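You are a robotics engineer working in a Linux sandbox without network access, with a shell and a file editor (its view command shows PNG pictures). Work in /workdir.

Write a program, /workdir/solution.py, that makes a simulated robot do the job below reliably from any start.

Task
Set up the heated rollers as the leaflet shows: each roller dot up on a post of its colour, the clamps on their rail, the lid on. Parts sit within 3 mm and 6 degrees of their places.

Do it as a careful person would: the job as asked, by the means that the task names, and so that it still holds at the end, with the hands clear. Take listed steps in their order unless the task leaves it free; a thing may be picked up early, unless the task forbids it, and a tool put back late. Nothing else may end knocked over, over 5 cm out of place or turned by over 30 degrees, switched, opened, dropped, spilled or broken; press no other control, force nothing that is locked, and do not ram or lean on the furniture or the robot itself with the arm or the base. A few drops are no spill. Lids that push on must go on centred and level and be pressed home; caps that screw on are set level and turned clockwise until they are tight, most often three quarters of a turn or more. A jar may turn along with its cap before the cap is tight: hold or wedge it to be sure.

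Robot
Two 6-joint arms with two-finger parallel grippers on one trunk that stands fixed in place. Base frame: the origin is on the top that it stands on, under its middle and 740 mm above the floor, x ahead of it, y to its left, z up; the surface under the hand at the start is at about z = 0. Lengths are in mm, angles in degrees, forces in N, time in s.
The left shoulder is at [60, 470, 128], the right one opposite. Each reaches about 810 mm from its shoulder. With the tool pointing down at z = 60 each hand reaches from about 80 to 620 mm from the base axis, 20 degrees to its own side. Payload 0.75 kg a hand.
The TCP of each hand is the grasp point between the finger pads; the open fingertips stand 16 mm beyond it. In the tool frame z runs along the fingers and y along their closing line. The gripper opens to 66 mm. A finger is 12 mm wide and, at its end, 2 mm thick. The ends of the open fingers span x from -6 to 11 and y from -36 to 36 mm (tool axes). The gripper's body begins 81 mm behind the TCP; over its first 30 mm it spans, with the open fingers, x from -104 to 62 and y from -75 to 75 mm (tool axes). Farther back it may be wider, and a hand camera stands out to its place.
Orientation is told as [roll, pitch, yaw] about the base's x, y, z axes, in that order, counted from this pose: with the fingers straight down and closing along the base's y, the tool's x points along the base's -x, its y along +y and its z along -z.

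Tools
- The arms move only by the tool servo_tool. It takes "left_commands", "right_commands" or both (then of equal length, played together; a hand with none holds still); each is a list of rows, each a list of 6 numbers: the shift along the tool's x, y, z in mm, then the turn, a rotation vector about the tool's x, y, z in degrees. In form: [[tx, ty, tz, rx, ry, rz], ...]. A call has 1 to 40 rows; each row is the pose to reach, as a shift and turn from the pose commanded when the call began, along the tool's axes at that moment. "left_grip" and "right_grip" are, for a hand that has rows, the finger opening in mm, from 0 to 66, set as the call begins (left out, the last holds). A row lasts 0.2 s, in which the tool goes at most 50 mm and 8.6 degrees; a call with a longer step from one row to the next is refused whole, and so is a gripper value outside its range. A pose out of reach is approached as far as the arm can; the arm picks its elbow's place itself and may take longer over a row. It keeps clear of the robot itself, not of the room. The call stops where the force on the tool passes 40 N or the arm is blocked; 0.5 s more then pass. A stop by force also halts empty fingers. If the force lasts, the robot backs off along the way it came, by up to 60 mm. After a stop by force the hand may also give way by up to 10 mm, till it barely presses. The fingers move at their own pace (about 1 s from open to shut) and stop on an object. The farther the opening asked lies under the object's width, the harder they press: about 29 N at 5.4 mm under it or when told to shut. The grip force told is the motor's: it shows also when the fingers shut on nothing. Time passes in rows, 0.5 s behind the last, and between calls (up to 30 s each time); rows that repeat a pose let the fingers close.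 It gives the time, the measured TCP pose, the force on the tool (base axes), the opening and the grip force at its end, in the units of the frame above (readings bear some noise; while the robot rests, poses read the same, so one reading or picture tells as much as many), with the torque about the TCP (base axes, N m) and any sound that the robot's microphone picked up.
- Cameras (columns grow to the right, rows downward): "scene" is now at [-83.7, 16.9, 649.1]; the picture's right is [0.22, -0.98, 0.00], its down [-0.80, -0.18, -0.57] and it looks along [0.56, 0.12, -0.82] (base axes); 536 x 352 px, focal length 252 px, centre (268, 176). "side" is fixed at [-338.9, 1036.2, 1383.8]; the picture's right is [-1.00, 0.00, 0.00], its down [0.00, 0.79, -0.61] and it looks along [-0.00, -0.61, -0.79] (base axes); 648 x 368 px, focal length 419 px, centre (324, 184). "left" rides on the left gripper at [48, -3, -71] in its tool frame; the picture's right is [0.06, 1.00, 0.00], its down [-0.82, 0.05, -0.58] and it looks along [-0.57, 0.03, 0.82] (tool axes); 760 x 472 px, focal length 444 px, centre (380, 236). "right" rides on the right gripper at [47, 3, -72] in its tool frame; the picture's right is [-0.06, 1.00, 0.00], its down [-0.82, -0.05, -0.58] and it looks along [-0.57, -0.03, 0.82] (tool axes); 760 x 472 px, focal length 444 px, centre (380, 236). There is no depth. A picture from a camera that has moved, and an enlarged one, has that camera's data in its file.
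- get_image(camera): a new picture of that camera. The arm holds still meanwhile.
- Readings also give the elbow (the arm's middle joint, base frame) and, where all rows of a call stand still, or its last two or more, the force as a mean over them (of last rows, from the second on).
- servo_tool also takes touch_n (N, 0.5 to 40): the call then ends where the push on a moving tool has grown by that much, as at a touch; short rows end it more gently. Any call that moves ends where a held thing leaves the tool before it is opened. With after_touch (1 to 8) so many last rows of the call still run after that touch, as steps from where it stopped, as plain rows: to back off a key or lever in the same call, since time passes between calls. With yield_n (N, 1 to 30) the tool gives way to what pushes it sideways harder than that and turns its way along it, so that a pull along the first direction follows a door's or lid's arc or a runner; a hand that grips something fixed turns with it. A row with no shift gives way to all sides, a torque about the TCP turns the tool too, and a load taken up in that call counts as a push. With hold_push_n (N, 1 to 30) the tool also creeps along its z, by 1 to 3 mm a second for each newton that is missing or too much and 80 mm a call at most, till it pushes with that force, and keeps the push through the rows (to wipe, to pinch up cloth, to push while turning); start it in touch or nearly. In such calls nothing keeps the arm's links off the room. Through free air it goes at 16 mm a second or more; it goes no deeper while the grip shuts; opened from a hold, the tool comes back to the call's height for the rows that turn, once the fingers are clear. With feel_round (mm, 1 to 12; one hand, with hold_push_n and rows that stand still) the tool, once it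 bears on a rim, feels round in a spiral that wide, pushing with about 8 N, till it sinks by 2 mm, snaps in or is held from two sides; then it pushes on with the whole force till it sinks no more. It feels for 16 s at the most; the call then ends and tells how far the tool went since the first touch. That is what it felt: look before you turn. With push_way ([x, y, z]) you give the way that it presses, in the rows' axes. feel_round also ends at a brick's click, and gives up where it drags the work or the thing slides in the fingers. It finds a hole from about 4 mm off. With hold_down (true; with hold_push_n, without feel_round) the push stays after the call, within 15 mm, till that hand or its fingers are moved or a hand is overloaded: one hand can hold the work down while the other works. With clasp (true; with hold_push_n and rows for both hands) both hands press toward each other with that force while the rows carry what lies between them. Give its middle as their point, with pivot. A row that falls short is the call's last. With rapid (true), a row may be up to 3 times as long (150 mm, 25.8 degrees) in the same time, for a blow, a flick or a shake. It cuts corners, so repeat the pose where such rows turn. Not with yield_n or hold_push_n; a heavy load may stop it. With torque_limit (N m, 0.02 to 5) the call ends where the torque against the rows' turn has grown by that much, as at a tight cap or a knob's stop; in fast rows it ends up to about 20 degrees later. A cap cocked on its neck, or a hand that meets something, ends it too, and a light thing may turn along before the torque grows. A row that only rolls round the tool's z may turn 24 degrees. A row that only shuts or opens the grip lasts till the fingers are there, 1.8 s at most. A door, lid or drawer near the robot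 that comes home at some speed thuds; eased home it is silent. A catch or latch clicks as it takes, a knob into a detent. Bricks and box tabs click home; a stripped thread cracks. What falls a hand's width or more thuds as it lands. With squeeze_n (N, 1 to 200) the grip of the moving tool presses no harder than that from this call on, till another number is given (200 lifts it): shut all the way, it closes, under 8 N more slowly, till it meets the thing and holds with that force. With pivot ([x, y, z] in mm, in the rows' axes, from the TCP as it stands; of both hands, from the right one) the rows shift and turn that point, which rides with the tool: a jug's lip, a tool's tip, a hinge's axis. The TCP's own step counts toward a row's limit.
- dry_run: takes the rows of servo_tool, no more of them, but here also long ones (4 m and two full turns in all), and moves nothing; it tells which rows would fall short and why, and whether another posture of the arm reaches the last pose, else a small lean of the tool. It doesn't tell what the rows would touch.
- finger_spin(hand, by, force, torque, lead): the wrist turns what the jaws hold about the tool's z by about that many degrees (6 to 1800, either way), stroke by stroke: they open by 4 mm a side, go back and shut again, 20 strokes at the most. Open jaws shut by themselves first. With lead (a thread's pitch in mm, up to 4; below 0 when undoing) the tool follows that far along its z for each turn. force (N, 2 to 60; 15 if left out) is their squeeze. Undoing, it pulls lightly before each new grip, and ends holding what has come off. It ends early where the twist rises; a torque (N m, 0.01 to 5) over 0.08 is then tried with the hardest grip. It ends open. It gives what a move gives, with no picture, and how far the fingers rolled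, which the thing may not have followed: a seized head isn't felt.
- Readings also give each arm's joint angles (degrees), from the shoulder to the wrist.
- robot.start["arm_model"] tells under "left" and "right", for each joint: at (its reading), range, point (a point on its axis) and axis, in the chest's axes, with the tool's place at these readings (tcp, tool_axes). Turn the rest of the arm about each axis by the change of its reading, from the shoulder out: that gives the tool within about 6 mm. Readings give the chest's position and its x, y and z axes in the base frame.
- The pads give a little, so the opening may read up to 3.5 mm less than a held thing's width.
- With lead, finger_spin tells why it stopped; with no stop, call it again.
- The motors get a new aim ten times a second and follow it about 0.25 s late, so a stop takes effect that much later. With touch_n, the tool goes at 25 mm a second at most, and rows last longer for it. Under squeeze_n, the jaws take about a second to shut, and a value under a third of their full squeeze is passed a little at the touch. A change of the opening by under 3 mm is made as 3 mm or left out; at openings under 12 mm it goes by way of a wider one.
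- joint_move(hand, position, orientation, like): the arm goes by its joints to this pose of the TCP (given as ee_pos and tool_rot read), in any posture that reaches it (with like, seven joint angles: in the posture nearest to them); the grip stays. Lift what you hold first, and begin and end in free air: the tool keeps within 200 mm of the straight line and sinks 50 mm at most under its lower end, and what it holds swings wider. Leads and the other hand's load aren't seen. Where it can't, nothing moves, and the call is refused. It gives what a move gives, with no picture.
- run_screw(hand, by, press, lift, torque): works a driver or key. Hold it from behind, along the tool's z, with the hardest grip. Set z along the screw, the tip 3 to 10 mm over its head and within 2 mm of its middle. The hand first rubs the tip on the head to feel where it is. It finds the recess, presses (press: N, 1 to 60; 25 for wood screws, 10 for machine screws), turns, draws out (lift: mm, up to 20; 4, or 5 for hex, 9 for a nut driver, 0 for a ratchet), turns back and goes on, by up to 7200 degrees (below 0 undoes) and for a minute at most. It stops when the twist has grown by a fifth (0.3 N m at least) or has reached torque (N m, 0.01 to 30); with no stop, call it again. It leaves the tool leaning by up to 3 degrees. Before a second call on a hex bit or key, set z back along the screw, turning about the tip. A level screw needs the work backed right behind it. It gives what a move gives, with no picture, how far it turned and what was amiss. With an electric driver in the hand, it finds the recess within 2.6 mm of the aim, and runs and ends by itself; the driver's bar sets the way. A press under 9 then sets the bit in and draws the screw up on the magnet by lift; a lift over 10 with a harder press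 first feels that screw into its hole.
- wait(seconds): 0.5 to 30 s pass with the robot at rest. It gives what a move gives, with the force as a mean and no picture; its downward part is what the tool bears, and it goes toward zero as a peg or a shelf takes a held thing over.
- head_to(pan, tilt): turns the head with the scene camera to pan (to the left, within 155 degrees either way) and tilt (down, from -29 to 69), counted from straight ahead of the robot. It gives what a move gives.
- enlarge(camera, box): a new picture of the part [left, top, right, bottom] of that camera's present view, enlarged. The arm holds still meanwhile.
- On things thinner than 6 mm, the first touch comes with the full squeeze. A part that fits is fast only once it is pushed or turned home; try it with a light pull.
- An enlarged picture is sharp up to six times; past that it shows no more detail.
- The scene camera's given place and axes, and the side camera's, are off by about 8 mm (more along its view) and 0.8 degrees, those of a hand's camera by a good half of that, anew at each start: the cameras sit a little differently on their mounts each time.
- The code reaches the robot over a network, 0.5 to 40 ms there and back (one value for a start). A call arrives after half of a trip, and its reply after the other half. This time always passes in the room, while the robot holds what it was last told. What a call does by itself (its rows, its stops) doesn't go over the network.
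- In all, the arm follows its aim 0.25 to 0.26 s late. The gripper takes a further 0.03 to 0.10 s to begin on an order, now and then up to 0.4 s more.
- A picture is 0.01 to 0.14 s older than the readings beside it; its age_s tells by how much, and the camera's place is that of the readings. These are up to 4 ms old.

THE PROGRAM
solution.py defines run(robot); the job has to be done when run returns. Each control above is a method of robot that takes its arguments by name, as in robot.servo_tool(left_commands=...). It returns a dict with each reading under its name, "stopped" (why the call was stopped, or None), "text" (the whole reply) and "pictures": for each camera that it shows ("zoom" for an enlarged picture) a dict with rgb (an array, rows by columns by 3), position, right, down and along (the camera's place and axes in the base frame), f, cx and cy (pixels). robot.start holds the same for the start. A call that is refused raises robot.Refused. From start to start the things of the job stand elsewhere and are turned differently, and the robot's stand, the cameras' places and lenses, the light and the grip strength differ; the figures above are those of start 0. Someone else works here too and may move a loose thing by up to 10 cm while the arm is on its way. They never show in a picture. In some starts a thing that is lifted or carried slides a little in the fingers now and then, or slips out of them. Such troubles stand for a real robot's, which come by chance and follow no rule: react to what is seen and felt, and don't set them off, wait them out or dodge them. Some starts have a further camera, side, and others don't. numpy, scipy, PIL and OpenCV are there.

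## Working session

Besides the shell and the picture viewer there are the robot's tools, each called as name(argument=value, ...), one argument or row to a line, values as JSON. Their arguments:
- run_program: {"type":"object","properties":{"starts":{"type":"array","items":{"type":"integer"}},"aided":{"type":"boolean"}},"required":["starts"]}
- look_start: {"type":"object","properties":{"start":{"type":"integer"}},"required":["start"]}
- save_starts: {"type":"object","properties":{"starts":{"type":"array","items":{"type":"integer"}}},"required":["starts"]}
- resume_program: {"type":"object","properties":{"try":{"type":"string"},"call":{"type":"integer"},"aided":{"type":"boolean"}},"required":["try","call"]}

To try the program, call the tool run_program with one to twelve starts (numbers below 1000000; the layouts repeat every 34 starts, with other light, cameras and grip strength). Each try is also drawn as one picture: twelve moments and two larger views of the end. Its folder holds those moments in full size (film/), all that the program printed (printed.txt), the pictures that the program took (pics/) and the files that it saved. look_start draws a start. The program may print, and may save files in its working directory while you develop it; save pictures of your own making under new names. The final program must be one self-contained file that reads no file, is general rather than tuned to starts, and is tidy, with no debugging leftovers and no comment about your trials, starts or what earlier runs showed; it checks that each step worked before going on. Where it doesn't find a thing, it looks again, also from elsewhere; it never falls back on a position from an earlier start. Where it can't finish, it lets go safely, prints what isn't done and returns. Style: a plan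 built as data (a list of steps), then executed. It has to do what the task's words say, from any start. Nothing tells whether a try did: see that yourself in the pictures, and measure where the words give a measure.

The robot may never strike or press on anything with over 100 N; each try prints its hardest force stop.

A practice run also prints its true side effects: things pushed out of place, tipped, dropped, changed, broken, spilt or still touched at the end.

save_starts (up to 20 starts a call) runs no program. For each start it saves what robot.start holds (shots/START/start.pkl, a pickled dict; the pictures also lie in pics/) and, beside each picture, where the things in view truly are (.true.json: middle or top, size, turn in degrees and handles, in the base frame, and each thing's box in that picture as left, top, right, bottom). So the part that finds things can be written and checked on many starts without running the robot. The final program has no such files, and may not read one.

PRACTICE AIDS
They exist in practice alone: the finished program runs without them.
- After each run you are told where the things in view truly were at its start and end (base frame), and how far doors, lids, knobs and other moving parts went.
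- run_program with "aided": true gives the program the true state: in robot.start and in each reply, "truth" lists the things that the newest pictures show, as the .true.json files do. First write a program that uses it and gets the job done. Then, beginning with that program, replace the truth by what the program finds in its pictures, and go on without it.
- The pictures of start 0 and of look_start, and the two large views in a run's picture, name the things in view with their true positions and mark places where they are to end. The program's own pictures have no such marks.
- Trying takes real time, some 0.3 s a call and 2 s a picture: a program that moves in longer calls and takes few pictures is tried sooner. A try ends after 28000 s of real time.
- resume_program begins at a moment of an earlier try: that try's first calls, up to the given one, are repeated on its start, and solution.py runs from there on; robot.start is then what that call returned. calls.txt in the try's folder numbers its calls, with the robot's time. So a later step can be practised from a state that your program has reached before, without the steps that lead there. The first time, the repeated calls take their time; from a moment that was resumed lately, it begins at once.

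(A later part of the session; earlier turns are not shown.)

```bash
cd /workdir && cat src/40_world.py
```

```text
# ---------------------------------------------------------------- what stands where

WORK_AREA = corners((50, 510), (-460, 290), (0, 70))
HEATER_SHAPE = [corners(*[(-half, half) for half in HEATER_HALF], (0, DECK_Z))]
BOXES = {'clamp': [(12.5, (14.5, 13, 12.5)), (32, (1.5, 10, 6))],
         'lid': [(LID_HEIGHT / 2, (*LID_HALF, LID_HEIGHT / 2)), (BAR_Z - 8, (*BAR_HALF[:2], 14))]}


@dataclass(eq=False)
class Thing:
    """A part at the pose T, or in its place on the heater.  sure is False while a roller's ends may be mixed up."""
    kind: str
    T: np.ndarray
    place: tuple = None
    sure: bool = True


class World:
    """What is known of the heater and the parts.

    The belief holds the errors of the arms and cameras, the heater's pose and the dot of each standing roller,
    which is counted in the heater's frame once the roller is in its place.
    """

    def __init__(self, robot):
        self.robot, self.belief = robot, Belief()
        self.arms = [Arm(robot, name, self.belief) for name in ('right', 'left')]
        self.belief.put('scene', np.zeros(6), SCENE_SIGMA)
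        self.things, self.spots, self.refuted, self.leaflet_x = [], [], [], 500.

    def heater(self, values=None):
        x, y, yaw = (values or self.belief)['heater']
        return flat(x, y, yaw * DEG)

    def seat(self, place):
        kind, x, y = place
        return self.heater() @ flat(x, y, 0, LEDGE_Z if kind == 'lid' else DECK_Z)

    def filled(self, place):
        return any(thing.place == place for thing in self.things)

    def loose(self, kind):
        """The loose things of a kind; if any are astray on the heater, only those, as they may be in the way."""
        things = [thing for thing in self.things if thing.kind == kind and not thing.place]
        return [thing for thing in things if self.floor(thing.T[:3, 3]) > FLOOR_Z] or things

    def where(self, thing):
        if thing in self.belief:
            return pose(self.landmark(thing) - ROLLER_HEIGHT * UP)
        return self.seat(thing.place) if thing.place else thing.T

    def floor(self, point):
        """The height of what lies under a point."""
        return DECK_Z if (np.abs(apply(inv(self.heater()), point)[:2]) < HEATER_HALF).all() else FLOOR_Z

    def add(self, kind, T, place=None, sure=True):
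        thing = Thing(kind, T, place, sure)
        self.things.append(thing)
        if kind in ROLLER_RADIUS and place:
            self.belief.put(thing, (*place[1:], DECK_Z + ROLLER_HEIGHT), (1.5, 1.5, 0.3))
        elif kind in ROLLER_RADIUS and sure and T[2, 2] > 0.98:
            self.belief.put(thing, apply(T, ROLLER_HEIGHT * UP), (20, 20, 2.5))
        return thing

    def remove(self, thing):
        self.things.remove(thing)
        self.belief.drop(thing)

    # Landmarks are the rings of the free posts and the dots of the standing rollers.

    def landmarks(self, on_heater):
        dots = [thing for thing in self.things if thing in self.belief and bool(thing.place) == on_heater]
        return dots + [post for post in POSTS if on_heater and not self.filled(post)]

    def landmark(self, owner, values=None):
        if owner in POSTS:
            return apply(self.heater(values), (*owner[1:], DECK_Z))
        dot = (values or self.belief)[owner]
        return apply(self.heater(values), dot) if owner.place else dot

    def points(self, on_heater):
        return np.array([self.landmark(owner) for owner in self.landmarks(on_heater)]).reshape(-1, 3)

    def match(self, view, marks, on_heater, gate):
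        """The marks that belong to known landmarks, by their owners."""
        owners = self.landmarks(on_heater)
        if not owners or not marks:
            return {}
        points = np.array([self.landmark(owner) for owner in owners])
        seen = np.array([[complex(*view.on_level(mark.pixel, point[2])[:2]) for point in points] for mark in marks])
        alike = np.array([[mark.colour == owner[0] and mark.ring if owner in POSTS else
                           mark.colour == owner.kind and 0.7 < mark.radius / view.scale(point) / DOT_RADIUS < 1.4
                           for owner, point in zip(owners, points)] for mark in marks])
        pairs = match_points(seen, points[:, 0] + 1j * points[:, 1], alike, gate, max(4., gate / 5))
        return {owners[j]: marks[i] for i, j in pairs}

    def register(self, view, sensor, camera, found):
        """Correct the belief and the view's camera by the marks found; camera gives its pose for the sensor's errors."""
        self.belief.put('jitter', np.zeros(6), np.multiply(JITTER_SIGMA, 0.2 if sensor == 'scene' else 1))
        if found:
            pixels = np.array([mark.pixel for mark in found.values()])

            def misses(values):
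                points = [self.landmark(owner, values) for owner in found]
                return (view.project(points, nudge(camera(values[sensor]), values['jitter'])) - pixels) / 0.4

            names = [sensor, 'jitter', 'heater'] + [owner for owner in found if owner not in POSTS]
            self.belief.mean, self.belief.cov = self.belief.solve(names, misses)
        view.camera = nudge(camera(self.belief[sensor]), self.belief['jitter'])

    def view(self, arm):
        picture = arm.picture()
        view = View(picture, arm.camera(self.belief[arm.name]), arm.gain)
        view.black_out(arm.lens.silhouette([finger_shape(arm.opening, side) for side in (1, -1)], np.eye(4), 22) > 0)
        return view

    def look(self, arm):
        """A picture by an arm's camera, and the landmarks that it shows."""
        view = self.view(arm)
        marks = find_rings(view, self.belief['heater'], 170) + find_dots(view)
        gate = max(11., 50. / (1 + len(arm.views)))
        found = self.match(view, marks, True, gate)
        strays = [mark for mark in marks if mark.ring and all(mark is not other for other in found.values())]
        drift = np.median([np.linalg.norm(view.on_level(mark.pixel, point[2]) - point)
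                           for owner, mark in found.items() for point in [self.landmark(owner)]] or [0])
        if len(found) < max(1 + (drift > 3.5), 3 * len(strays)):
            found = {}
        elif len(arm.views) >= CALIBRATION_VIEWS and drift > 3.5:
            self.belief.loosen('heater', (4, 4, 2))
        found.update(self.match(view, marks, False, gate))
        self.register(view, arm.name, arm.camera, found)
        if len(found) >= 4:
            arm.views.append(arm.tool())
        return view, found, marks

    def find_heater(self, view, marks):
        """Put the heater where its posts best explain the rings and dots."""
        marks = [mark for mark in marks if mark.colour]
        seen = np.array([complex(*view.on_level(mark.pixel, DECK_Z + ROLLER_HEIGHT * (not mark.ring))[:2])
                         for mark in marks])
        posts = np.array([complex(x, y) for _, x, y in POSTS])
        alike = np.array([[mark.colour == post[0] for post in POSTS] for mark in marks])
        best, best_score = None, 0
        for (i, j), (k, m) in itertools.combinations(np.argwhere(alike), 2):
            if abs(posts[j] - posts[m]) > 75 and abs(abs((seen[i] - seen[k]) / (posts[j] - posts[m])) - 1) < 0.05:
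                spin = (seen[i] - seen[k]) / (posts[j] - posts[m])
                centre = seen[i] - spin * posts[j]
                gap = np.where(alike, np.abs(seen[:, None] - centre - spin * posts), np.inf).min(0)
                score = np.maximum(1 - (gap / 5) ** 2, 0).sum()
                if score > best_score:
                    best, best_score = np.array([centre.real, centre.imag, np.angle(spin) / DEG]), score
        if best_score < 6:
            raise Trouble('the heater is not to be seen')
        if 'heater' not in self.belief or (np.abs(wrap(best - self.belief['heater'], 360)) > (2.5, 2.5, 1)).any():
            self.belief.put('heater', best, (30, 30, 5))

    def add_standing(self, view, marks):
        """Add the standing rollers whose dots are not yet accounted for."""
        for mark in marks:
            known = [self.landmark(thing) for thing in self.things if thing in self.belief]
            if mark.ring or not mark.colour or any(np.linalg.norm(view.on_level(mark.pixel, dot[2]) - dot) < 9 for dot in known):
                continue
            high = view.on_level(mark.pixel, DECK_Z + ROLLER_HEIGHT)
            posts = [post for post in POSTS if post[0] == mark.colour and not self.filled(post)
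                     and np.linalg.norm((high - self.seat(post)[:3, 3])[:2]) < 4]
            top = (DECK_Z if posts else self.floor(high)) + ROLLER_HEIGHT
            if stands_at(view, mark, top):
                self.add(mark.colour, pose(view.on_level(mark.pixel, top) - ROLLER_HEIGHT * UP), *posts)

    def shapes(self, without=None):
        return ([(SHAPES[thing.kind], self.where(thing)) for thing in self.things if thing is not without]
                + [(SHAPES[arm.held.kind], arm.tool() @ inv(arm.held.grasp.G)) for arm in self.arms if arm.held])

    def missing(self, kind):
        held = [arm.held.kind for arm in self.arms if arm.held]
        return [place[0] for place in PLACES].count(kind) - (held + [thing.kind for thing in self.things]).count(kind)

    def add_by_colour(self, view, kind):
        """Add the things of a kind that are still missing where patches of its colour have their shape."""
        if self.missing(kind) <= 0:
            return
        others = self.shapes() + [(HEATER_SHAPE, self.heater())] * (kind == 'lid')
        patches = view.mask(kind)
        for shape, T in others:
            patches &= 1 - view.silhouette(shape, T, 3)
        count, _, stats, centres = cv2.connectedComponentsWithStats(cv2.morphologyEx(patches, cv2.MORPH_OPEN, np.ones((3, 3))))
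        candidates = []
        for i in range(1, count):
            point = view.on_level(centres[i], FLOOR_Z + 20)
            large = stats[i, cv2.CC_STAT_AREA] / view.scale(point) ** 2 > (8000 if kind == 'lid' else 150)
            if large and -20 < point[0] < 560 and abs(point[1]) < 650:
                floor = 0. if kind == 'lid' else self.floor(view.on_level(centres[i], DECK_Z + 15))
                T, fit = recognise(view, kind, view.on_level(centres[i], floor + 20), floor, others)
                middle = apply(T, MIDDLES[kind])
                doubts = sum(np.linalg.norm(middle - spot) < 15 for spot in self.refuted)
                candidates.append((fit - 0.15 * doubts, T, middle))
        added = []
        for fit, T, middle in sorted(candidates, key=lambda candidate: -candidate[0]):
            if fit > 0.3 and self.missing(kind) > 0 and all(np.linalg.norm(middle - other) > 20 for other in added):
                if kind == 'lid':
                    T, _ = fit_shape([view.crop(middle, 220, 260)], kind, T, pose(middle), (6, 6, 0.5, 0.2, 0.2, 4), (6, 3))
                self.add(kind, T, sure=kind not in ROLLER_RADIUS)
                added.append(middle)

    def refine(self, thing, view):
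        """Measure a loose thing anew in a close view."""
        kind, middle = thing.kind, apply(thing.T, MIDDLES[thing.kind])
        if kind == 'lid':
            T, agree = fit_shape([view], kind, thing.T, pose(middle), (6, 6, 1, 0.3, 0.3, 4), (24, 12, 6, 3))
        else:
            others, floor = self.shapes(thing), self.floor(middle)
            guess, _ = recognise(view, kind, middle, floor, others)
            if kind in ROLLER_RADIUS and guess[:3, 2] @ thing.T[:3, 2] < 0:
                guess = guess @ END_OVER_END
            sigma = (8, 8, 8, 12, 12, 12) if floor > FLOOR_Z else (4, 4, 3 if kind == 'clamp' else 0.6, 5, 5, 10)
            T, agree = max((fit_shape([view], kind, start, pose(apply(start, MIDDLES[kind])), sigma, (10, 6, 3))
                            for start in (guess, thing.T)), key=lambda fit: fit[1])
            if cover(view, kind, T, others) < 0.6:
                agree = 0
        if agree < 30:
            self.refuted.append(middle)
            raise Trouble(f'a {kind} part is not where it was')
        if kind in ROLLER_RADIUS:
            thing.sure &= T[:3, 2] @ thing.T[:3, 2] > 0.8
        thing.T = T

    def sits_in(self, place, view):
        """Whether a close view shows a clamp in that place."""
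        kind, seat = place[0], self.seat(place)
        T, agree = fit_shape([view], kind, seat, seat, (2, 2, 0.2, 0.3, 0.3, 3), (6, 3))
        off = inv(seat) @ T
        return (agree >= 35 and cover(view, kind, T) > 0.55
                and np.linalg.norm(off[:3, 3]) < 2.8 and np.linalg.norm(turn_of(off)) < 5 * DEG)

    def find_spots(self, view):
        """Bare spots of the table, where a part can be set down to be taken anew."""
        heater = view.silhouette(HEATER_SHAPE, self.heater())
        self.spots = []
        for spot in corners(np.arange(110, 440, 25), np.arange(-300, 160, 25), [0]):
            pixels = view.project(spot + np.array([circle(radius) for radius in range(2, 32, 2)]))
            rgb = cv2.blur(view.sample(pixels), (3, 3))
            yellow = np.subtract(*chroma(rgb))
            if (view.shows(pixels).all() and not heater[tuple(pixels.astype(int).T[::-1])].any()
                    and 0.16 < yellow.min() and yellow.max() < 0.5 and rgb.sum(-1).min() > 0.7 * rgb.sum(-1).max()):
                self.spots.append(spot)

    def scene(self, area, pan=0, tilt=56):
        """A sharp view of an area by the scene camera, and that camera's pose as a function of its errors."""
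        self.robot.head_to(pan=pan, tilt=tilt)
        picture = scene_picture(self.robot, area)

        def camera(errors):
            return camera_pose(picture) @ nudge(np.eye(4), errors)

        return View(picture, camera(self.belief['scene']), white_balance(picture)), camera

    def take_stock(self, view, marks):
        self.add_standing(view, marks)
        for kind in (*ROLLER_RADIUS, 'clamp', 'lid'):
            self.add_by_colour(view, kind)

    def survey(self):
        """Find the heater and all loose things anew with the scene camera."""
        view, camera = self.scene(WORK_AREA)
        marks = find_rings(view, (290, 40), 300) + find_dots(view)
        for thing in [thing for thing in self.things if not thing.place]:
            self.remove(thing)
        self.find_heater(view, marks)
        self.register(view, 'scene', camera, self.match(view, marks, True, 15))
        self.take_stock(view, marks)
        self.register(view, 'scene', camera, self.match(view, marks, False, 5))
        self.find_spots(view)
        self.leaflet_x = max(self.leaflet_x, apply(self.heater(), HEATER_SHAPE[0])[:, 0].max() + 20)

    def solids(self, without=None):
        """All that a hand keeps clear of."""
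        solids = [(pose((300, 0, -100)), (900, 900, 100), 0),
                  (pose((self.leaflet_x, -30, 0), ry(17 * DEG)) @ pose((50, 0, 100)), (50, 280, 200), 0),
                  column(np.eye(4), 48, 0, 700), column(np.eye(4), 66, 0, 50)]
        solids += [column(flat(*arm.chain.shoulder[:2], 0), radius, 0, high) for arm in self.arms
                   for radius, high in ((108, 85), (66, 165))]
        if 'heater' in self.belief:
            solids += [(self.heater() @ pose(DECK_Z / 2 * UP), (*HEATER_HALF, DECK_Z / 2), 0),
                       (self.heater() @ pose((BAYS[0][1], 0, RAIL_Z - 9)), (14, 64, 9), 0)]
            solids += [column(self.seat(place), POST_RADIUS[place[0]], 0, POST_Z - DECK_Z)
                       for place in POSTS if not self.filled(place)]
        for thing in self.things:
            if thing is not without:
                T = self.where(thing)
                if thing.kind in ROLLER_RADIUS:
                    solids.append(column(T, ROLLER_RADIUS[thing.kind], 0, ROLLER_HEIGHT))
                else:
                    solids += [(T @ pose(middle * UP), half, 0) for middle, half in BOXES[thing.kind]]
        return solids
```

```bash
cd /workdir && cat src/50_plan.py
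```

```text
# ---------------------------------------------------------------- grasps, routes and viewpoints

LIFT = 80.
RELAY_COST = 7.
GAP = 6.  # between an open finger and the thing

# The gripper behind its fingers as balls: x, y, z in the tool frame and the radius.
BODY = np.array([(x, y, -98, 22) for x in (-10, 10) for y in (-58, -20, 20, 58)]
                + [(54, 0, -80, 15), (-80, -8, -120, 31), (-80, 8, -120, 31), (-40, 0, -120, 31),
                   (0, 0, -150, 42), (0, 0, -200, 52)], float)


@dataclass
class Grasp:
    """A way to hold a thing: the tool's pose in the thing's frame, the width between the pads, and a rating."""
    G: np.ndarray
    width: float
    cost: float = 0.
    gap: float = GAP

    def least_opening(self):
        return max(self.width - 6, 1)

    def wide_opening(self):
        return self.width + 2 * self.gap


@dataclass
class Held:
    """A part in a hand, which took it with the tool at origin; tries counts the attempts to put it somewhere."""
    kind: str
    grasp: Grasp
    origin: np.ndarray
    tries: int = 0


def grasps(kind):
    def grasp(height, yaw, lean, width, cost=0., pad=10., frame=np.eye(4)):
        return Grasp(frame @ tool_pose(height * UP, yaw * DEG, lean * DEG) @ pose((-2.8, 0, -pad)), width,
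                     cost + (lean / 35) ** 2, 2 * GAP if kind == 'lid' else GAP)

    if kind == 'lid':
        return [grasp(BAR_Z, 0, lean, 2 * BAR_HALF[1], pad=7.) for lean in range(-25, 56, 5)]
    if kind == 'clamp':
        return ([grasp(29 + 5 * abs(np.sin(lean * DEG)), 90, lean, 3., pad=16.5) for lean in range(-50, 51, 10)]
                + [grasp(20, 0, 0, 26., 4., frame=pose(MIDDLES[kind], ry(roll * DEG)) @ pose(-MIDDLES[kind]))
                   for roll in (-65, -50, 50, 65)])
    width = 2 * ROLLER_RADIUS[kind]
    return ([grasp(ROLLER_HEIGHT - depth, 0, lean, width, (depth - 13) / 10, frame=end)
             for end in (np.eye(4), END_OVER_END) for depth in (13, 26)
             for lean in (-60, -45, -30, -15, 0, 10, 20, 30, 40, 50, 60, 70)]
            + [grasp(ROLLER_HEIGHT - 16, 0, lean, width, pad - 12, pad) for lean in (-60, -45) for pad in (15, 18, 21)])


def alike_turns(kind):
    """The turns that leave a thing as it was."""
    return pose(R=rz(np.arange(0, 360, 15 if kind in ROLLER_RADIUS else 180) * DEG))


def hand_balls(opening):
    fingers = np.concatenate([finger_shape(opening, side) for side in (1, -1)])
    return np.r_[np.c_[fingers, np.zeros(len(fingers))], BODY]


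def load_points(held):
    """Points all over a held thing, in the tool frame."""
    box = np.concatenate(SHAPES[held.kind])
    low, high = box.min(0), box.max(0)
    points = corners(*[np.linspace(a, b, int((b - a) / 22) + 2) for a, b in zip(low[:2], high[:2])], (0, high[2] / 2))
    return apply(inv(held.grasp.G), points)


def clearance(tools, balls, solids):
    """For each tool pose, the least distance from the balls that ride on the tool to the solids."""
    points = apply(tools, balls[:, :3]).astype(np.float32)
    least = np.full(len(tools), 60.)
    reach = np.linalg.norm(balls[:, :3], axis=1).max() + 60
    for T, half, radius in solids:
        back = inv(T).astype(np.float32)
        near = np.flatnonzero((np.abs(apply(back, tools[:, :3, 3])) < np.add(half, reach)).all(1))
        out = np.abs(points[near] @ back[:3, :3].T + back[:3, 3]) - np.float32([half[0] - radius, half[1] - radius, half[2]])
        side = np.hypot(np.maximum(out[..., 0], 0), np.maximum(out[..., 1], 0)) - radius
        side += np.minimum(np.maximum(out[..., 0], out[..., 1]), 0)
        gap = np.hypot(np.maximum(side, 0), np.maximum(out[..., 2], 0)) + np.minimum(np.maximum(side, out[..., 2]), 0)
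        least[near] = np.minimum(least[near], (gap - balls[:, 3]).min(1, initial=60))
    return least


def strain(arm, tools):
    """How awkward these tool poses are for an arm; infinite where it can't take them."""
    q = arm.joints(tools) / DEG
    waist, lift, fold, roll, pitch, spin = np.moveaxis(q, -1, 0)
    margin = np.minimum(q - arm.limits[:, 0] / DEG, arm.limits[:, 1] / DEG - q).min(-1)
    elbow_out = arm.side * UPPER_ARM * np.sin(lift * DEG) * np.sin(waist * DEG)
    possible = (margin > 4) & (fold > 32) & (pitch > 14) & (elbow_out < 70) & (np.abs(roll) < 120) & (np.abs(waist) < 125)
    cost = ((np.maximum(55 - fold, 0) / 20) ** 2 + (np.maximum(14 - margin, 0) / 10) ** 2
            + (np.maximum(30 - pitch, 0) / 15) ** 2 + (roll / 70) ** 2 + (spin / 130) ** 2)
    return np.where(possible, cost, np.inf)


def crowding(cost, tools, balls, solids, wanted, least):
    """The cost of tool poses, raised where their clearance is under the wanted one, infinite under the least."""
    possible = np.isfinite(cost)
    room = clearance(tools[possible], balls, solids)
    cost = cost.copy()
    cost[possible] += np.where(room < least, np.inf, 5 * (np.maximum(wanted - room, 0) / (wanted - least)) ** 2)
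    return cost


def resemble(tools, tool):
    return ((np.linalg.norm(tools[..., :3, 3] - tool[:3, 3], axis=-1) < 25)
            & ((tools[..., :3, :3] * tool[:3, :3]).sum((-1, -2)) > 1 + 2 * np.cos(24 * DEG)))


class Planner:
    """Chooses which hand takes which part how, by way of the table where no one grasp suits both ends."""

    def __init__(self, world):
        self.world, self.failures = world, []

    def holds(self, arm, kind, poses, grasp, solids, looks=()):
        """For things at these poses, the least cost of a grasp and the tool's pose for it."""
        tools = poses[:, None] @ alike_turns(kind) @ grasp.G
        roll = np.arcsin(np.abs(tools[..., 2, 1]).clip(0, 1)) / DEG
        steep = (tools[..., 2, 2] < -0.3) & (roll < 32)
        cost = np.full(tools.shape[:2], np.inf)
        if steep.any():
            cost[steep] = (strain(arm, tools[steep]) + strain(arm, shifted(tools[steep], LIFT * UP)) / 3
                           + (roll[steep] / 10) ** 2 + 4 * (1 + tools[steep][:, 2, 2]))
            seated = poses[:, 2, 3, None] > DECK_Z - 1
            cost += seated * (np.maximum(angle_between(tools[..., :3, 2], -UP) - 25, 0) / 7) ** 2
            for failed in self.failures:
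                cost += 3 * resemble(tools, failed)
            if looks:
                cost += 3 * len(looks) * ~(resemble(tools, looks[-1][1]) & (arm is looks[-1][0]))
            balls = hand_balls(grasp.wide_opening())
            cost = crowding(cost, tools, balls, solids, 7., -1.5)
            near = np.linalg.norm(tools[..., :2, 3] - arm.chain.shoulder[:2], axis=-1) < 240
            cost[near] = crowding(cost[near], arm.chain.forward(arm.joints(tools[near])), balls, arm.keep_out, 5., 0.5)
        return cost.min(1), tools[np.arange(len(poses)), cost.argmin(1)]

    def stops(self, kind, solids):
        """Poses on bare spots of the table that are clear of everything, spread out."""
        spots = np.array(self.world.spots).reshape(-1, 3)
        spots = spots[clearance(pose(spots + 55 * UP), np.array([[0, 0, 0, 0], [0, 0, -5., 0]]), solids) > 44]
        chosen = []
        for spot in sorted(spots, key=lambda spot: abs(spot[1]) + abs(spot[0] - 200) / 3):
            if len(chosen) < 12 and all(np.linalg.norm(spot - other) > 45 for other in chosen):
                chosen.append(spot)
        upright, other = rests(kind)[:2]
        turns = [pose(R=rz(yaw * DEG)) for yaw in range(0, 360, 30)]
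        ways = [upright] + [T @ other for T in turns] if kind in ROLLER_RADIUS else [T @ upright for T in turns[:6]]
        return np.array([shifted(T, spot) for spot in chosen for T in ways]).reshape(-1, 4, 4)

    def routes(self, place, solids, relays):
        """Where a part may be put next, and the cost that remains from each of those poses to the place."""
        kind = place[0]
        goals = self.world.seat(place)[None]
        if not relays or kind == 'lid':
            return goals, np.zeros(1), self.table(kind, goals, solids)
        goals = np.r_[goals, self.stops(kind, solids)]
        table = self.table(kind, goals, solids)
        remaining = np.r_[0, np.full(len(goals) - 1, np.inf)]
        for _ in range(3):
            onward = (table + remaining).min(1, keepdims=True)
            remaining[1:] = (table + onward).min(0)[1:] + RELAY_COST + 3 * (goals[1:, 2, 2] < 0.9)
        return goals, remaining, table

    def ways(self, kind):
        return [(arm, grasp) for arm in self.world.arms for grasp in grasps(kind)]

    def table(self, kind, poses, solids):
        return np.array([self.holds(arm, kind, poses, grasp, solids)[0] + grasp.cost / 2 for arm, grasp in self.ways(kind)])

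    def choose_pick(self, place, things, looks=()):
        """The thing, arm, grasp and tool pose with which the way to the place begins.

        looks are the (arm, tool pose) for which the thing has been looked at; ways unlike the last cost more.
        """
        kind = place[0]
        ways = self.ways(kind)
        starts, tools = np.zeros((len(things), len(ways))), {}
        for i, thing in enumerate(things):
            solids = self.world.solids(thing)
            for k, (arm, grasp) in enumerate(ways):
                (cost,), (tools[i, k],) = self.holds(arm, kind, self.world.where(thing)[None], grasp, solids, looks)
                starts[i, k] = cost + grasp.cost / 2
        for relays in (False, True):
            _, remaining, table = self.routes(place, self.world.solids(things[0] if len(things) == 1 else None), relays)
            total = starts + (table + remaining).min(1)
            if total.min() < RELAY_COST + 3:
                break
        if not np.isfinite(total.min()):
            raise Trouble(f'no way is free from a {kind} part to its place')
        i, k = np.unravel_index(total.argmin(), total.shape)
        return things[i], *ways[k], tools[i, k]

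    def choose_put(self, arm, place):
        """The pose to which the held part goes next, whether that is its place, and the tool's pose there."""
        solids = self.world.solids()
        for relays in (False, True):
            goals, remaining, _ = self.routes(place, solids, relays)
            cost, tools = self.holds(arm, place[0], goals, arm.held.grasp, solids)
            total = cost + remaining
            if total.min() < RELAY_COST + 2:
                break
        if not np.isfinite(total.min()):
            raise Trouble(f'no way is free for the {place[0]} part in the hand')
        return total.argmin() == 0, tools[total.argmin()]

    def balls(self, arm, opening=None):
        balls = hand_balls(arm.opening if opening is None else opening)
        return np.r_[balls, np.pad(load_points(arm.held), ((0, 0), (0, 1)))] if arm.held else balls

    def sight(self, arm, tools, points, opening=None):
        """For each tool pose, how many of the points its camera would show."""
        fingers = [finger_shape(arm.opening if opening is None else opening, side) for side in (1, -1)]
        hidden = arm.lens.silhouette(fingers, np.eye(4), 12)
        if arm.held:
            hidden |= arm.lens.silhouette(SHAPES[arm.held.kind], inv(arm.held.grasp.G), 12)
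        pixels = arm.lens.project(apply(inv(tools), points))
        column, row = np.moveaxis(np.clip(pixels, 0, arm.lens.size - 1).astype(int), -1, 0)
        return (arm.lens.shows(pixels, 42) & (hidden[row, column] == 0)).sum(-1)

    def viewpoint(self, arm, tool, points, needed, opening=None):
        """A pose near a working pose that shows so many of the points, with a free way over to above it."""
        offsets = corners((-70, -35, 0, 25, 50, 80, 115), (-35, 0, 35), (50, 65, 80, 100, 125, 150))
        toward_camera = unit(np.cross(tool[:3, 1], -UP))
        tools = shifted(tool, offsets @ np.array([toward_camera, np.cross(UP, toward_camera), UP]))
        cost = (strain(arm, tools) + np.linalg.norm(offsets * (1.2, 2, 1), axis=1) / 40
                + 12 * (1 - np.minimum(self.sight(arm, tools, points, opening) / needed, 1)) ** 1.5)
        balls, solids = self.balls(arm, opening), self.world.solids()
        cost = crowding(cost, tools, balls, solids, 22., 8.)
        if not np.isfinite(cost.min()):
            raise Trouble('there is no room to look at the work')
        return tools[cost.argmin()]

    def vantage(self, arm, point, distances, rating):
        """A pose from which the camera looks at a point; rating adds its own cost to each candidate."""
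        yaw, lean, distance = corners(np.arange(0, 360, 15) * DEG, np.arange(-30, 61, 10) * DEG, distances).T
        tools = tool_pose(np.zeros((len(yaw), 3)), yaw, lean)
        ahead = arm.mount[:3, 3] + distance[:, None] * [-np.sin(18 * DEG), 0, np.cos(18 * DEG)]
        tools = shifted(tools, point - (tools[:, :3, :3] @ ahead[..., None])[..., 0])
        cost = crowding(strain(arm, tools) + rating(tools), tools, self.balls(arm), self.world.solids(), 55., 35.)
        if not np.isfinite(cost.min()):
            raise Trouble('there is no room to look from')
        return tools[cost.argmin()]

    def path(self, arm, goal):
        """A joint path to a tool pose, raised on the way as far as needed to keep clear."""
        part = np.linspace(0, 1, 41)[:, None]
        balls, solids = self.balls(arm), self.world.solids()
        start, end = arm.q, arm.joints(goal)
        best, best_score = None, -np.inf
        for height, wait in itertools.product((0, 25, 50, 90, 140), (0, 0.15)):
            path = start + np.clip((part - wait) / (1 - 2 * wait), 0, 1) * (end - start)
            raised = shifted(arm.chain.forward(path), height * np.minimum(np.minimum(part, 1 - part) / 0.2, 1) * UP)
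            path[:, :3] = arm.chain.inverse(raised)[:, :3]
            tools = arm.tool(path)
            room = clearance(tools, balls, solids)
            from_ends = np.linalg.norm(tools[:, None, :3, 3] - tools[[0, -1], :3, 3], axis=-1)
            wanted = np.minimum((room[[0, -1]] - 2 + from_ends / 6).min(1), 28)
            elbow_out = arm.side * UPPER_ARM * np.sin(path[:, 1]) * np.sin(path[:, 0])
            score = min((room - wanted).min(), 0) - max(elbow_out.max() - 80, 0) - height / 40 - wait
            if score > best_score and path[:, 2].min() > 24 * DEG or best is None:
                best, best_score = path, score
        return best
```

```bash
cd /workdir && cat src/60_job.py
```

```text
# ---------------------------------------------------------------- the job

# How far over its place a part first meets what takes it.
ENTRY = {'clamp': RAIL_Z - DECK_Z, **{kind: POST_Z - DECK_Z for kind in ROLLER_RADIUS}}

# Points of each kind of thing that a view has to show for a good measure.
OUTPOSTS = {'clamp': corners((-15, 15), (-13, 13), (0, 30)),
            'lid': corners((-143, 143), (-73, 73), (LID_HEIGHT,)),
            **{kind: corners((-r, r), (-r, r), (0, ROLLER_HEIGHT)) for kind, r in ROLLER_RADIUS.items()}}

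# Where a part that is stopped at its entry is tried next, as shifts away from the camera and across.
RETRIES = ((0, 0), (0, 0), (2, 0), (-2, 0), (0, 2), (0, -2))

# The lid's way into its seat: one corner dips beside the deck, the end wall and then the long wall slide up
# against the deck, and the far walls come down.  Rows are x, y, z in the seat's frame, then roll and pitch.
LID_WAY = np.array([(5, 5, 22, -2.3, 1.1), (5, 5, 6.5, -2.3, 1.1), (-4, 5, 6, -2.3, 1.1), (-2, 5, 2.5, -2.6, 0),
                    (-1, -4, 2.5, -2.6, 0), (0, -2, -2.5, 0, 0)])

TRIES = 7
CLEAR_Z = 135.  # above all that stands on the table or the heater


class Job:
    def __init__(self, robot):
        self.world = World(robot)
        self.planner = Planner(self.world)

    def travel(self, arm, goal):
        """Take a hand to a pose through free air, with the other hand out of the way."""
        for other in self.world.arms:
            if other is not arm:
                self.park(other)
        arm.follow(self.planner.path(arm, goal), 0.7 if arm.held else 1.)

    def park(self, arm):
        goal = tool_pose((320, arm.side * 460, 280), 0)
        if np.linalg.norm(arm.miss(goal)) > 45:
            arm.follow(self.planner.path(arm, goal), 0.7 if arm.held else 1.)

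    def survey(self):
        for arm in self.world.arms:
            self.park(arm)
        self.world.survey()

    def calibrate(self, arm):
        """Learn an arm's errors from unlike views of the heater and, if they are on its side, the loose rollers."""
        world = self.world

        def look_at(points):
            def rating(tools):
                likeness = sum(np.exp(-(np.linalg.norm(turn_of(inv(view) @ tools), axis=1) / DEG / 35) ** 2)
                               for view in arm.views + tried)
                return 3 * likeness - 0.5 * np.minimum(self.planner.sight(arm, tools, points), 11)

            tried.append(self.planner.vantage(arm, points.mean(0), (200, 240, 280), rating))
            self.travel(arm, tried[-1])
            world.look(arm)

        tried = []
        while len(arm.views) < CALIBRATION_VIEWS:
            if len(tried) > len(arm.views) + 2:
                raise Trouble(f'the {arm.name} camera does not make out the heater')
            look_at(world.points(True))
        loose = world.points(False)
        if tried and len(loose) >= 4 and arm.side * loose[:, 1].mean() > 0:
            look_at(loose)

    def look_from(self, point, distances, rating):
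        """Look at a point with the nearer hand's camera, from the pose that rates best."""
        arm = min(self.world.arms, key=lambda arm: np.linalg.norm(point - arm.chain.shoulder))
        self.calibrate(arm)
        self.travel(arm, self.planner.vantage(arm, point, distances, partial(rating, arm)))
        return self.world.look(arm)

    def search(self, kind):
        """Look for a part that the survey doesn't show: to the sides, then down on the heater and round it."""
        world = self.world

        def from_above(arm, tools):
            return angle_between(tools[:, :3, :3] @ arm.mount[:3, 2], -UP) / 8

        for side in (-1, 1):
            view, _ = world.scene(corners((0, 540), (side * 150, side * 650), (0,)), side * 45)
            world.take_stock(view, find_dots(view))
            if world.loose(kind):
                return
        for x, y in ((0, 0), (0, 110), (0, -110), (170, 0), (-170, 0)):
            view, _, marks = self.look_from(apply(world.heater(), (x, y, 40)), (240, 280, 320), from_above)
            world.take_stock(view, marks)
            if world.missing(kind) <= 0:
                return
        raise Trouble(f'no loose {kind} part is to be seen')

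    def inspect(self, thing):
        """Look at an end of a roller that doesn't stand dot up, to tell which end has the dot."""
        world = self.world
        middle, axis = apply(thing.T, MIDDLES[thing.kind]), thing.T[:3, 2]

        def rating(arm, tools):
            slant = angle_between(axis, apply(tools, arm.mount[:3, 3]) - middle)
            return (np.maximum(np.minimum(slant, 180 - slant) - 40, 0) / 8) ** 2

        view, _, _ = self.look_from(middle, (160, 200), rating)
        world.refine(thing, view)
        if thing.T[:3, 2] @ (view.camera[:3, 3] - middle) < 0:
            thing.T = thing.T @ END_OVER_END
        dot = view.project(apply(thing.T, ROLLER_HEIGHT * UP))
        if not any(np.linalg.norm(mark.pixel - dot) < 5 * view.scale(middle) for mark in find_dots(view)):
            thing.T = thing.T @ END_OVER_END
        thing.sure = True

    def show(self, arm, thing, tool, opening):
        """Go to where the hand's camera shows a thing whole, as near to a working pose as may be."""
        dotted = thing in self.world.belief
        points = apply(self.world.where(thing), circle(6, ROLLER_HEIGHT, 4) if dotted else OUTPOSTS[thing.kind])

        def hidden(tools):
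            return 1 - self.planner.sight(arm, tools, points, opening) / len(points)

        def rating(tools):
            return 30 * hidden(tools) + np.linalg.norm(turn_of(inv(tool) @ tools), axis=1) / DEG / 25

        goal = self.planner.viewpoint(arm, tool, points, len(points), opening)
        if hidden(goal[None])[0] > 0.2:
            goal = self.planner.vantage(arm, points.mean(0), (290, 330, 370) if thing.kind == 'lid' else (170, 210), rating)
        self.travel(arm, goal)
        arm.open(opening)

    def approach(self, arm, thing, grasp, tool):
        """Go to where the hand's camera shows a loose thing, and measure it there."""
        world = self.world
        self.calibrate(arm)
        self.show(arm, thing, tool, grasp.wide_opening())
        dotted = thing in world.belief
        if dotted:
            world.belief.loosen(thing, (3, 3, 0))
        view, found, marks = world.look(arm)
        if not dotted:
            thing.place = next((bay for bay in BAYS if thing.kind == 'clamp' and not world.filled(bay)
                                and np.linalg.norm((world.seat(bay) - thing.T)[:3, 3]) < 20
                                and world.sits_in(bay, view)), None)
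            if not thing.place:
                world.refine(thing, view)
        elif thing not in found:
            world.remove(thing)
        world.add_standing(view, marks)
        if thing not in world.things and world.missing(thing.kind) > 0:
            raise Trouble(f'a {thing.kind} roller is not where it was')

    def pick(self, place):
        """Choose a part for that place, and look at it until the view suits the grasp; then take it."""
        world, kind = self.world, place[0]
        thing, looks = None, []
        for _ in range(6):
            if world.filled(place):
                return
            things = world.loose(kind)
            if thing in things:
                things = [thing]
            else:
                things, looks = [thing for thing in things if thing.sure] or things[:1], []
            if not things:
                self.search(kind)
            elif not things[0].sure:
                thing = things[0]
                self.inspect(thing)
            else:
                thing, arm, grasp, tool = self.planner.choose_pick(place, things, looks)
                if looks and looks[-1][0] is arm and resemble(tool, looks[-1][1]):
                    return self.take(arm, thing, grasp, tool)
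                self.approach(arm, thing, grasp, tool)
                looks.append((arm, tool))
        raise Trouble(f'the views of a {kind} part disagree')

    def take(self, arm, thing, grasp, tool):
        world, kind = self.world, thing.kind
        self.planner.failures.append(tool)
        arm.open(grasp.wide_opening())
        over = shifted(tool, (28 if kind in ROLLER_RADIUS else 18) * UP)
        if not resemble(pose(tool[:3, 3], arm.tool()[:3, :3]), tool):
            self.travel(arm, shifted(tool, 60 * UP))
        arm.glide(shifted(tool, min(arm.miss(tool)[2], LIFT) * UP), over)
        arm.settle(over, 2, 8)
        if cover(world.view(arm), kind, world.where(thing), world.shapes(thing)) < 0.5:
            raise Trouble(f'a {kind} part has gone from before the fingers')
        arm.glide(tool, pace=0.3, bold=0.75, free=False)
        arm.settle(tool, 2, 1.5 if kind == 'clamp' else 2.5, tries=2)
        if np.abs(arm.miss(tool)).max() > 6:
            raise Trouble(f'the fingers do not get down round a {kind} part')
        arm.grip(0)
        if not grasp.least_opening() < arm.opening < grasp.width + 3:
            raise Trouble(f'the fingers have not shut on a {kind} part')
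        off = inv(tool) @ arm.tool()
        G = grasp.G @ pose(off[:3, 3] * (1, 0, 1), ry(turn_of(off)[1]))
        arm.held = Held(kind, replace(grasp, G=G), arm.tool())
        world.remove(thing)
        arm.glide(shifted(arm.tool(), LIFT * UP))
        self.planner.failures.pop()

    def measure_held(self, arm):
        """Measure how the part sits in the fingers; tell how many of the heater's landmarks showed beside it."""
        world, kind, grasp = self.world, arm.held.kind, arm.held.grasp
        view, found, _ = world.look(arm)
        tool = view.camera @ inv(arm.camera(world.belief[arm.name])) @ arm.tool()
        across = unit(tool[:3, 1] * (1, 1, 0))
        frame = pose(apply(tool, 10 * UP), np.c_[np.cross(across, UP), across, UP])
        T = tool @ inv(grasp.G)
        fits = []
        for swing in (0, 12, -12, 24, -24, 38, -38):
            start = frame @ pose(R=ry(swing * DEG)) @ inv(frame) @ T
            fits.append(fit_shape([view], kind, start, frame, (4, 1.5, 5, 1, 6, 1), (20, 10, 5, 3)))
            T_seen, agree = max(fits, key=lambda fit: fit[1])
            if agree >= 40 and cover(view, kind, T_seen) > 0.6:
                grasp.G = inv(T_seen) @ tool
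                return len(set(found) & set(world.landmarks(True)))
        raise Trouble(f'the {kind} part is not seen in the hand')

    def put(self, arm, place):
        """Put the held part in its place, or on the table on its way there."""
        world, kind = self.world, arm.held.kind
        home, tool = self.planner.choose_put(arm, place)
        goal = tool @ inv(arm.held.grasp.G)
        local = inv(world.heater()) @ goal
        self.travel(arm, self.planner.viewpoint(arm, tool, world.points(True), 5 if home else np.inf))
        if self.measure_held(arm) < 2 and home and arm.held.tries == 1:
            raise Trouble('too little of the heater shows where it was')
        self.planner.failures.append(tool)
        if home:
            goal = self.insert(arm, local)
        else:
            self.set_down(arm, goal)
        self.let_go(arm)
        thing = world.add(kind, goal, place if home else None)
        arm.glide(shifted(arm.tool(), 50 * UP))
        if home:
            self.show(arm, thing, tool, arm.opening)
            self.confirm(arm, thing)
        self.planner.failures.pop()

    def measure_lid(self, arm):
        """See with the scene camera where along its bar the lid hangs in the fingers."""
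        grasp = arm.held.grasp
        T = arm.tool() @ inv(grasp.G)
        view = self.world.scene(apply(T, OUTPOSTS['lid']))[0].crop(apply(T, MIDDLES['lid']), 230, 320)
        view.black_out(True)
        bar = T @ pose(BAR_Z * UP)
        seen, agree = fit_shape([view], 'lid', T, bar, (15, 2, 2, 0.1, 3, 0.5), (24, 12, 6, 3))
        slide = apply(inv(T) @ seen, BAR_Z * UP)[0]
        if agree < 30 or abs(slide) > 15:
            raise Trouble('the lid does not hang as it should')
        if abs(slide) > 4:
            grasp.G = pose((-slide, 0, 0)) @ grasp.G

    def put_lid(self, arm, place):
        world, G = self.world, arm.held.grasp.G
        self.measure_lid(arm)
        _, tool = self.planner.choose_put(arm, place)
        G = inv(world.seat(place)) @ tool
        self.travel(arm, shifted(tool, 100 * UP))
        for end in (1, -1):
            way = [world.seat(place) @ nudge(np.eye(4), np.r_[row * (end, 1, 1, 1, end), 0]) @ G for row in LID_WAY]
            arm.glide(shifted(way[0], max(arm.miss(way[0])[2], 0) * UP), way[0])
            arm.settle(way[0], 1.5, 4)
            arm.glide(*way[1:], pace=0.1, bold=0.75, free=False)
            left = arm.miss(tool)[2]
            if left > 2:
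                arm.lower(left + 1)
            arm.relax()
            left = arm.miss(tool)[2]
            if left < 3.5:
                break
        self.let_go(arm)
        thing = world.add('lid', arm.tool() @ inv(G) , place)
        arm.glide(shifted(arm.tool(), 50 * UP))
        self.check_lid(arm, thing)

    def check_lid(self, arm, thing):
        """Look at two sides of the heater: where the lid isn't down, the deck shows under its rim."""
        world = self.world
        heater = world.heater()
        shoulder = apply(inv(heater), arm.chain.shoulder)
        for axis in (0, 1):
            outward = np.sign(shoulder[axis]) * np.eye(3)[axis]
            along = np.eye(3)[1 - axis] * HEATER_HALF[1 - axis]
            middle = outward * (HEATER_HALF[axis] - 2) + (LEDGE_Z + 4) * UP
            joint = apply(heater, middle + np.linspace(-0.9, 0.9, 30)[:, None] * along)

            def rating(tools):
                slant = angle_between(apply(tools, arm.mount[:3, 3]) - joint.mean(0), heater[:3, :3] @ outward + 0.8 * UP)
                return (slant / 12) ** 2 - self.planner.sight(arm, tools, joint) / 3

            self.travel(arm, self.planner.vantage(arm, joint.mean(0), (170, 210, 250), rating))
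            if gapes(world.view(arm), joint):
                thing.place = None

    def put_back(self, arm):
        """Set the held part down where it was taken."""
        goal = arm.held.origin @ inv(arm.held.grasp.G)
        self.travel(arm, shifted(arm.held.origin, LIFT * UP))
        self.hover(arm, goal, 16)
        self.sink(arm, goal, 0)
        self.let_go(arm)
        arm.glide(shifted(arm.tool(), LIFT * UP))

    def let_go(self, arm):
        grasp, arm.held = arm.held.grasp, None
        arm.grip(grasp.wide_opening())

    def hover(self, arm, goal, height):
        """Bring the held part to that height over a pose."""
        tool = goal @ arm.held.grasp.G
        arm.glide(shifted(tool, min(max(arm.miss(tool)[2], height), LIFT) * UP), shifted(tool, height * UP))

    def sink(self, arm, goal, height):
        """Lower the held part to that height over a pose, as far as it goes; tell how much is left."""
        return_to = inv(arm.held.grasp.G)[:3, 3]
        arm.lower(arm.miss(goal @ arm.held.grasp.G, return_to)[2] - height)
        return arm.miss(goal @ arm.held.grasp.G, return_to)[2] - height

    def touch_down(self, arm, goal):
        for _ in range(3):
            left = self.sink(arm, goal, -0.5)
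            if left < 3:
                return
        if left > 6:
            raise Trouble(f'the {arm.held.kind} part does not go down')

    def set_down(self, arm, goal):
        self.hover(arm, goal, 16)
        self.touch_down(arm, goal)

    def insert(self, arm, local):
        """Lower the held part into its place, given in the heater's frame, and give that place in the base frame."""
        world, entry = self.world, ENTRY[arm.held.kind]
        for ahead, aside in RETRIES:
            self.hover(arm, world.heater() @ local, entry + 13)
            self.measure_held(arm)
            goal = world.heater() @ local
            tool = goal @ arm.held.grasp.G
            if angle_between(tool[:3, 2], arm.tool()[:3, 2]) > 12:
                raise Trouble(f'the {arm.held.kind} part has turned in the fingers')
            across = unit(tool[:3, 1] * (1, 1, 0))
            tool = shifted(tool, ahead * np.cross(across, UP) + aside * across)
            foot = inv(arm.held.grasp.G)[:3, 3]
            arm.settle(shifted(tool, (entry + 10) * UP), 0.9, 5, foot, 4)
            depth = max(entry - 16, 0)
            arm.glide(shifted(tool, depth * UP), pace=0.3, bold=0.75, free=False)
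            left = arm.miss(tool, foot)[2] - depth
            if left < (entry - depth) / 2 + 0.5:
                if depth + left > 2.5:
                    self.touch_down(arm, goal)
                return goal
            arm.glide(shifted(arm.tool(), 12 * UP), free=False)
        raise Trouble(f'the {arm.held.kind} part does not go in')

    def confirm(self, arm, thing):
        """See that a part which has been let go sits in its place; if not, it counts as loose again."""
        world = self.world
        view, found, _ = world.look(arm)
        if thing.kind not in ROLLER_RADIUS:
            if not world.sits_in(thing.place, view):
                thing.place = None
        elif thing not in found or np.linalg.norm((world.where(thing) - world.seat(thing.place))[:3, 3]) > 3:
            world.remove(thing)
            raise Trouble(f'a {thing.kind} roller does not sit on its post')

    def back_off(self, patience):
        """Lift the hands clear; put back any part that has had that many tries."""
        for arm in self.world.arms:
            if arm.shut and not arm.held:
                arm.grip(arm.opening + 2 * GAP)
            lowest = apply(arm.tool(), self.planner.balls(arm)[:, :3])[:, 2].min()
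            if lowest < CLEAR_Z - 10:
                arm.glide(shifted(arm.tool(), min(CLEAR_Z - lowest, LIFT) * UP), free=False)
            if arm.held and arm.held.tries >= patience:
                self.put_back(arm)

    def attempt(self, action):
        """Do something, backing off, looking anew and trying again after any trouble; tell whether it worked."""
        for again in range(TRIES):
            try:
                if again:
                    self.back_off(2)
                    self.survey()
                action()
                return True
            except (Trouble, ValueError, cv2.error) as trouble:
                print(f'Trouble: {trouble}')
        return False

    def fill(self, place):
        """Bring a part to a place, setting it down on the way as often as that takes."""
        for _ in range(8):
            if self.world.filled(place):
                return
            holder = next((arm for arm in self.world.arms if arm.held), None)
            if holder:
                holder.held.tries += 1
                (self.put_lid if place[0] == 'lid' else self.put)(holder, place)
            else:
                self.pick(place)
        raise Trouble(f'a {place[0]} part gets no nearer to its place')

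    def withdraw(self):
        """Leave the hands empty and clear of the work."""
        for _ in range(TRIES):
            try:
                self.back_off(0)
                for arm in self.world.arms:
                    self.park(arm)
                return
            except Trouble as trouble:
                print(f'Trouble: {trouble}')


PLAN = ([('survey',)] + [('fill', post) for post in POSTS]
        + [('survey',)] + [('fill', bay) for bay in BAYS]
        + [('survey',), ('fill', PLACES[-1])])


def run(robot):
    job = Job(robot)
    for name, *arguments in PLAN:
        if not job.attempt(partial(getattr(job, name), *arguments)):
            break
    job.withdraw()
    undone = [place[0] for place in PLACES if not job.world.filled(place)]
    print(f'Not in place: {", ".join(undone)}.' if undone else 'The rollers, the clamps and the lid are in place.')
```

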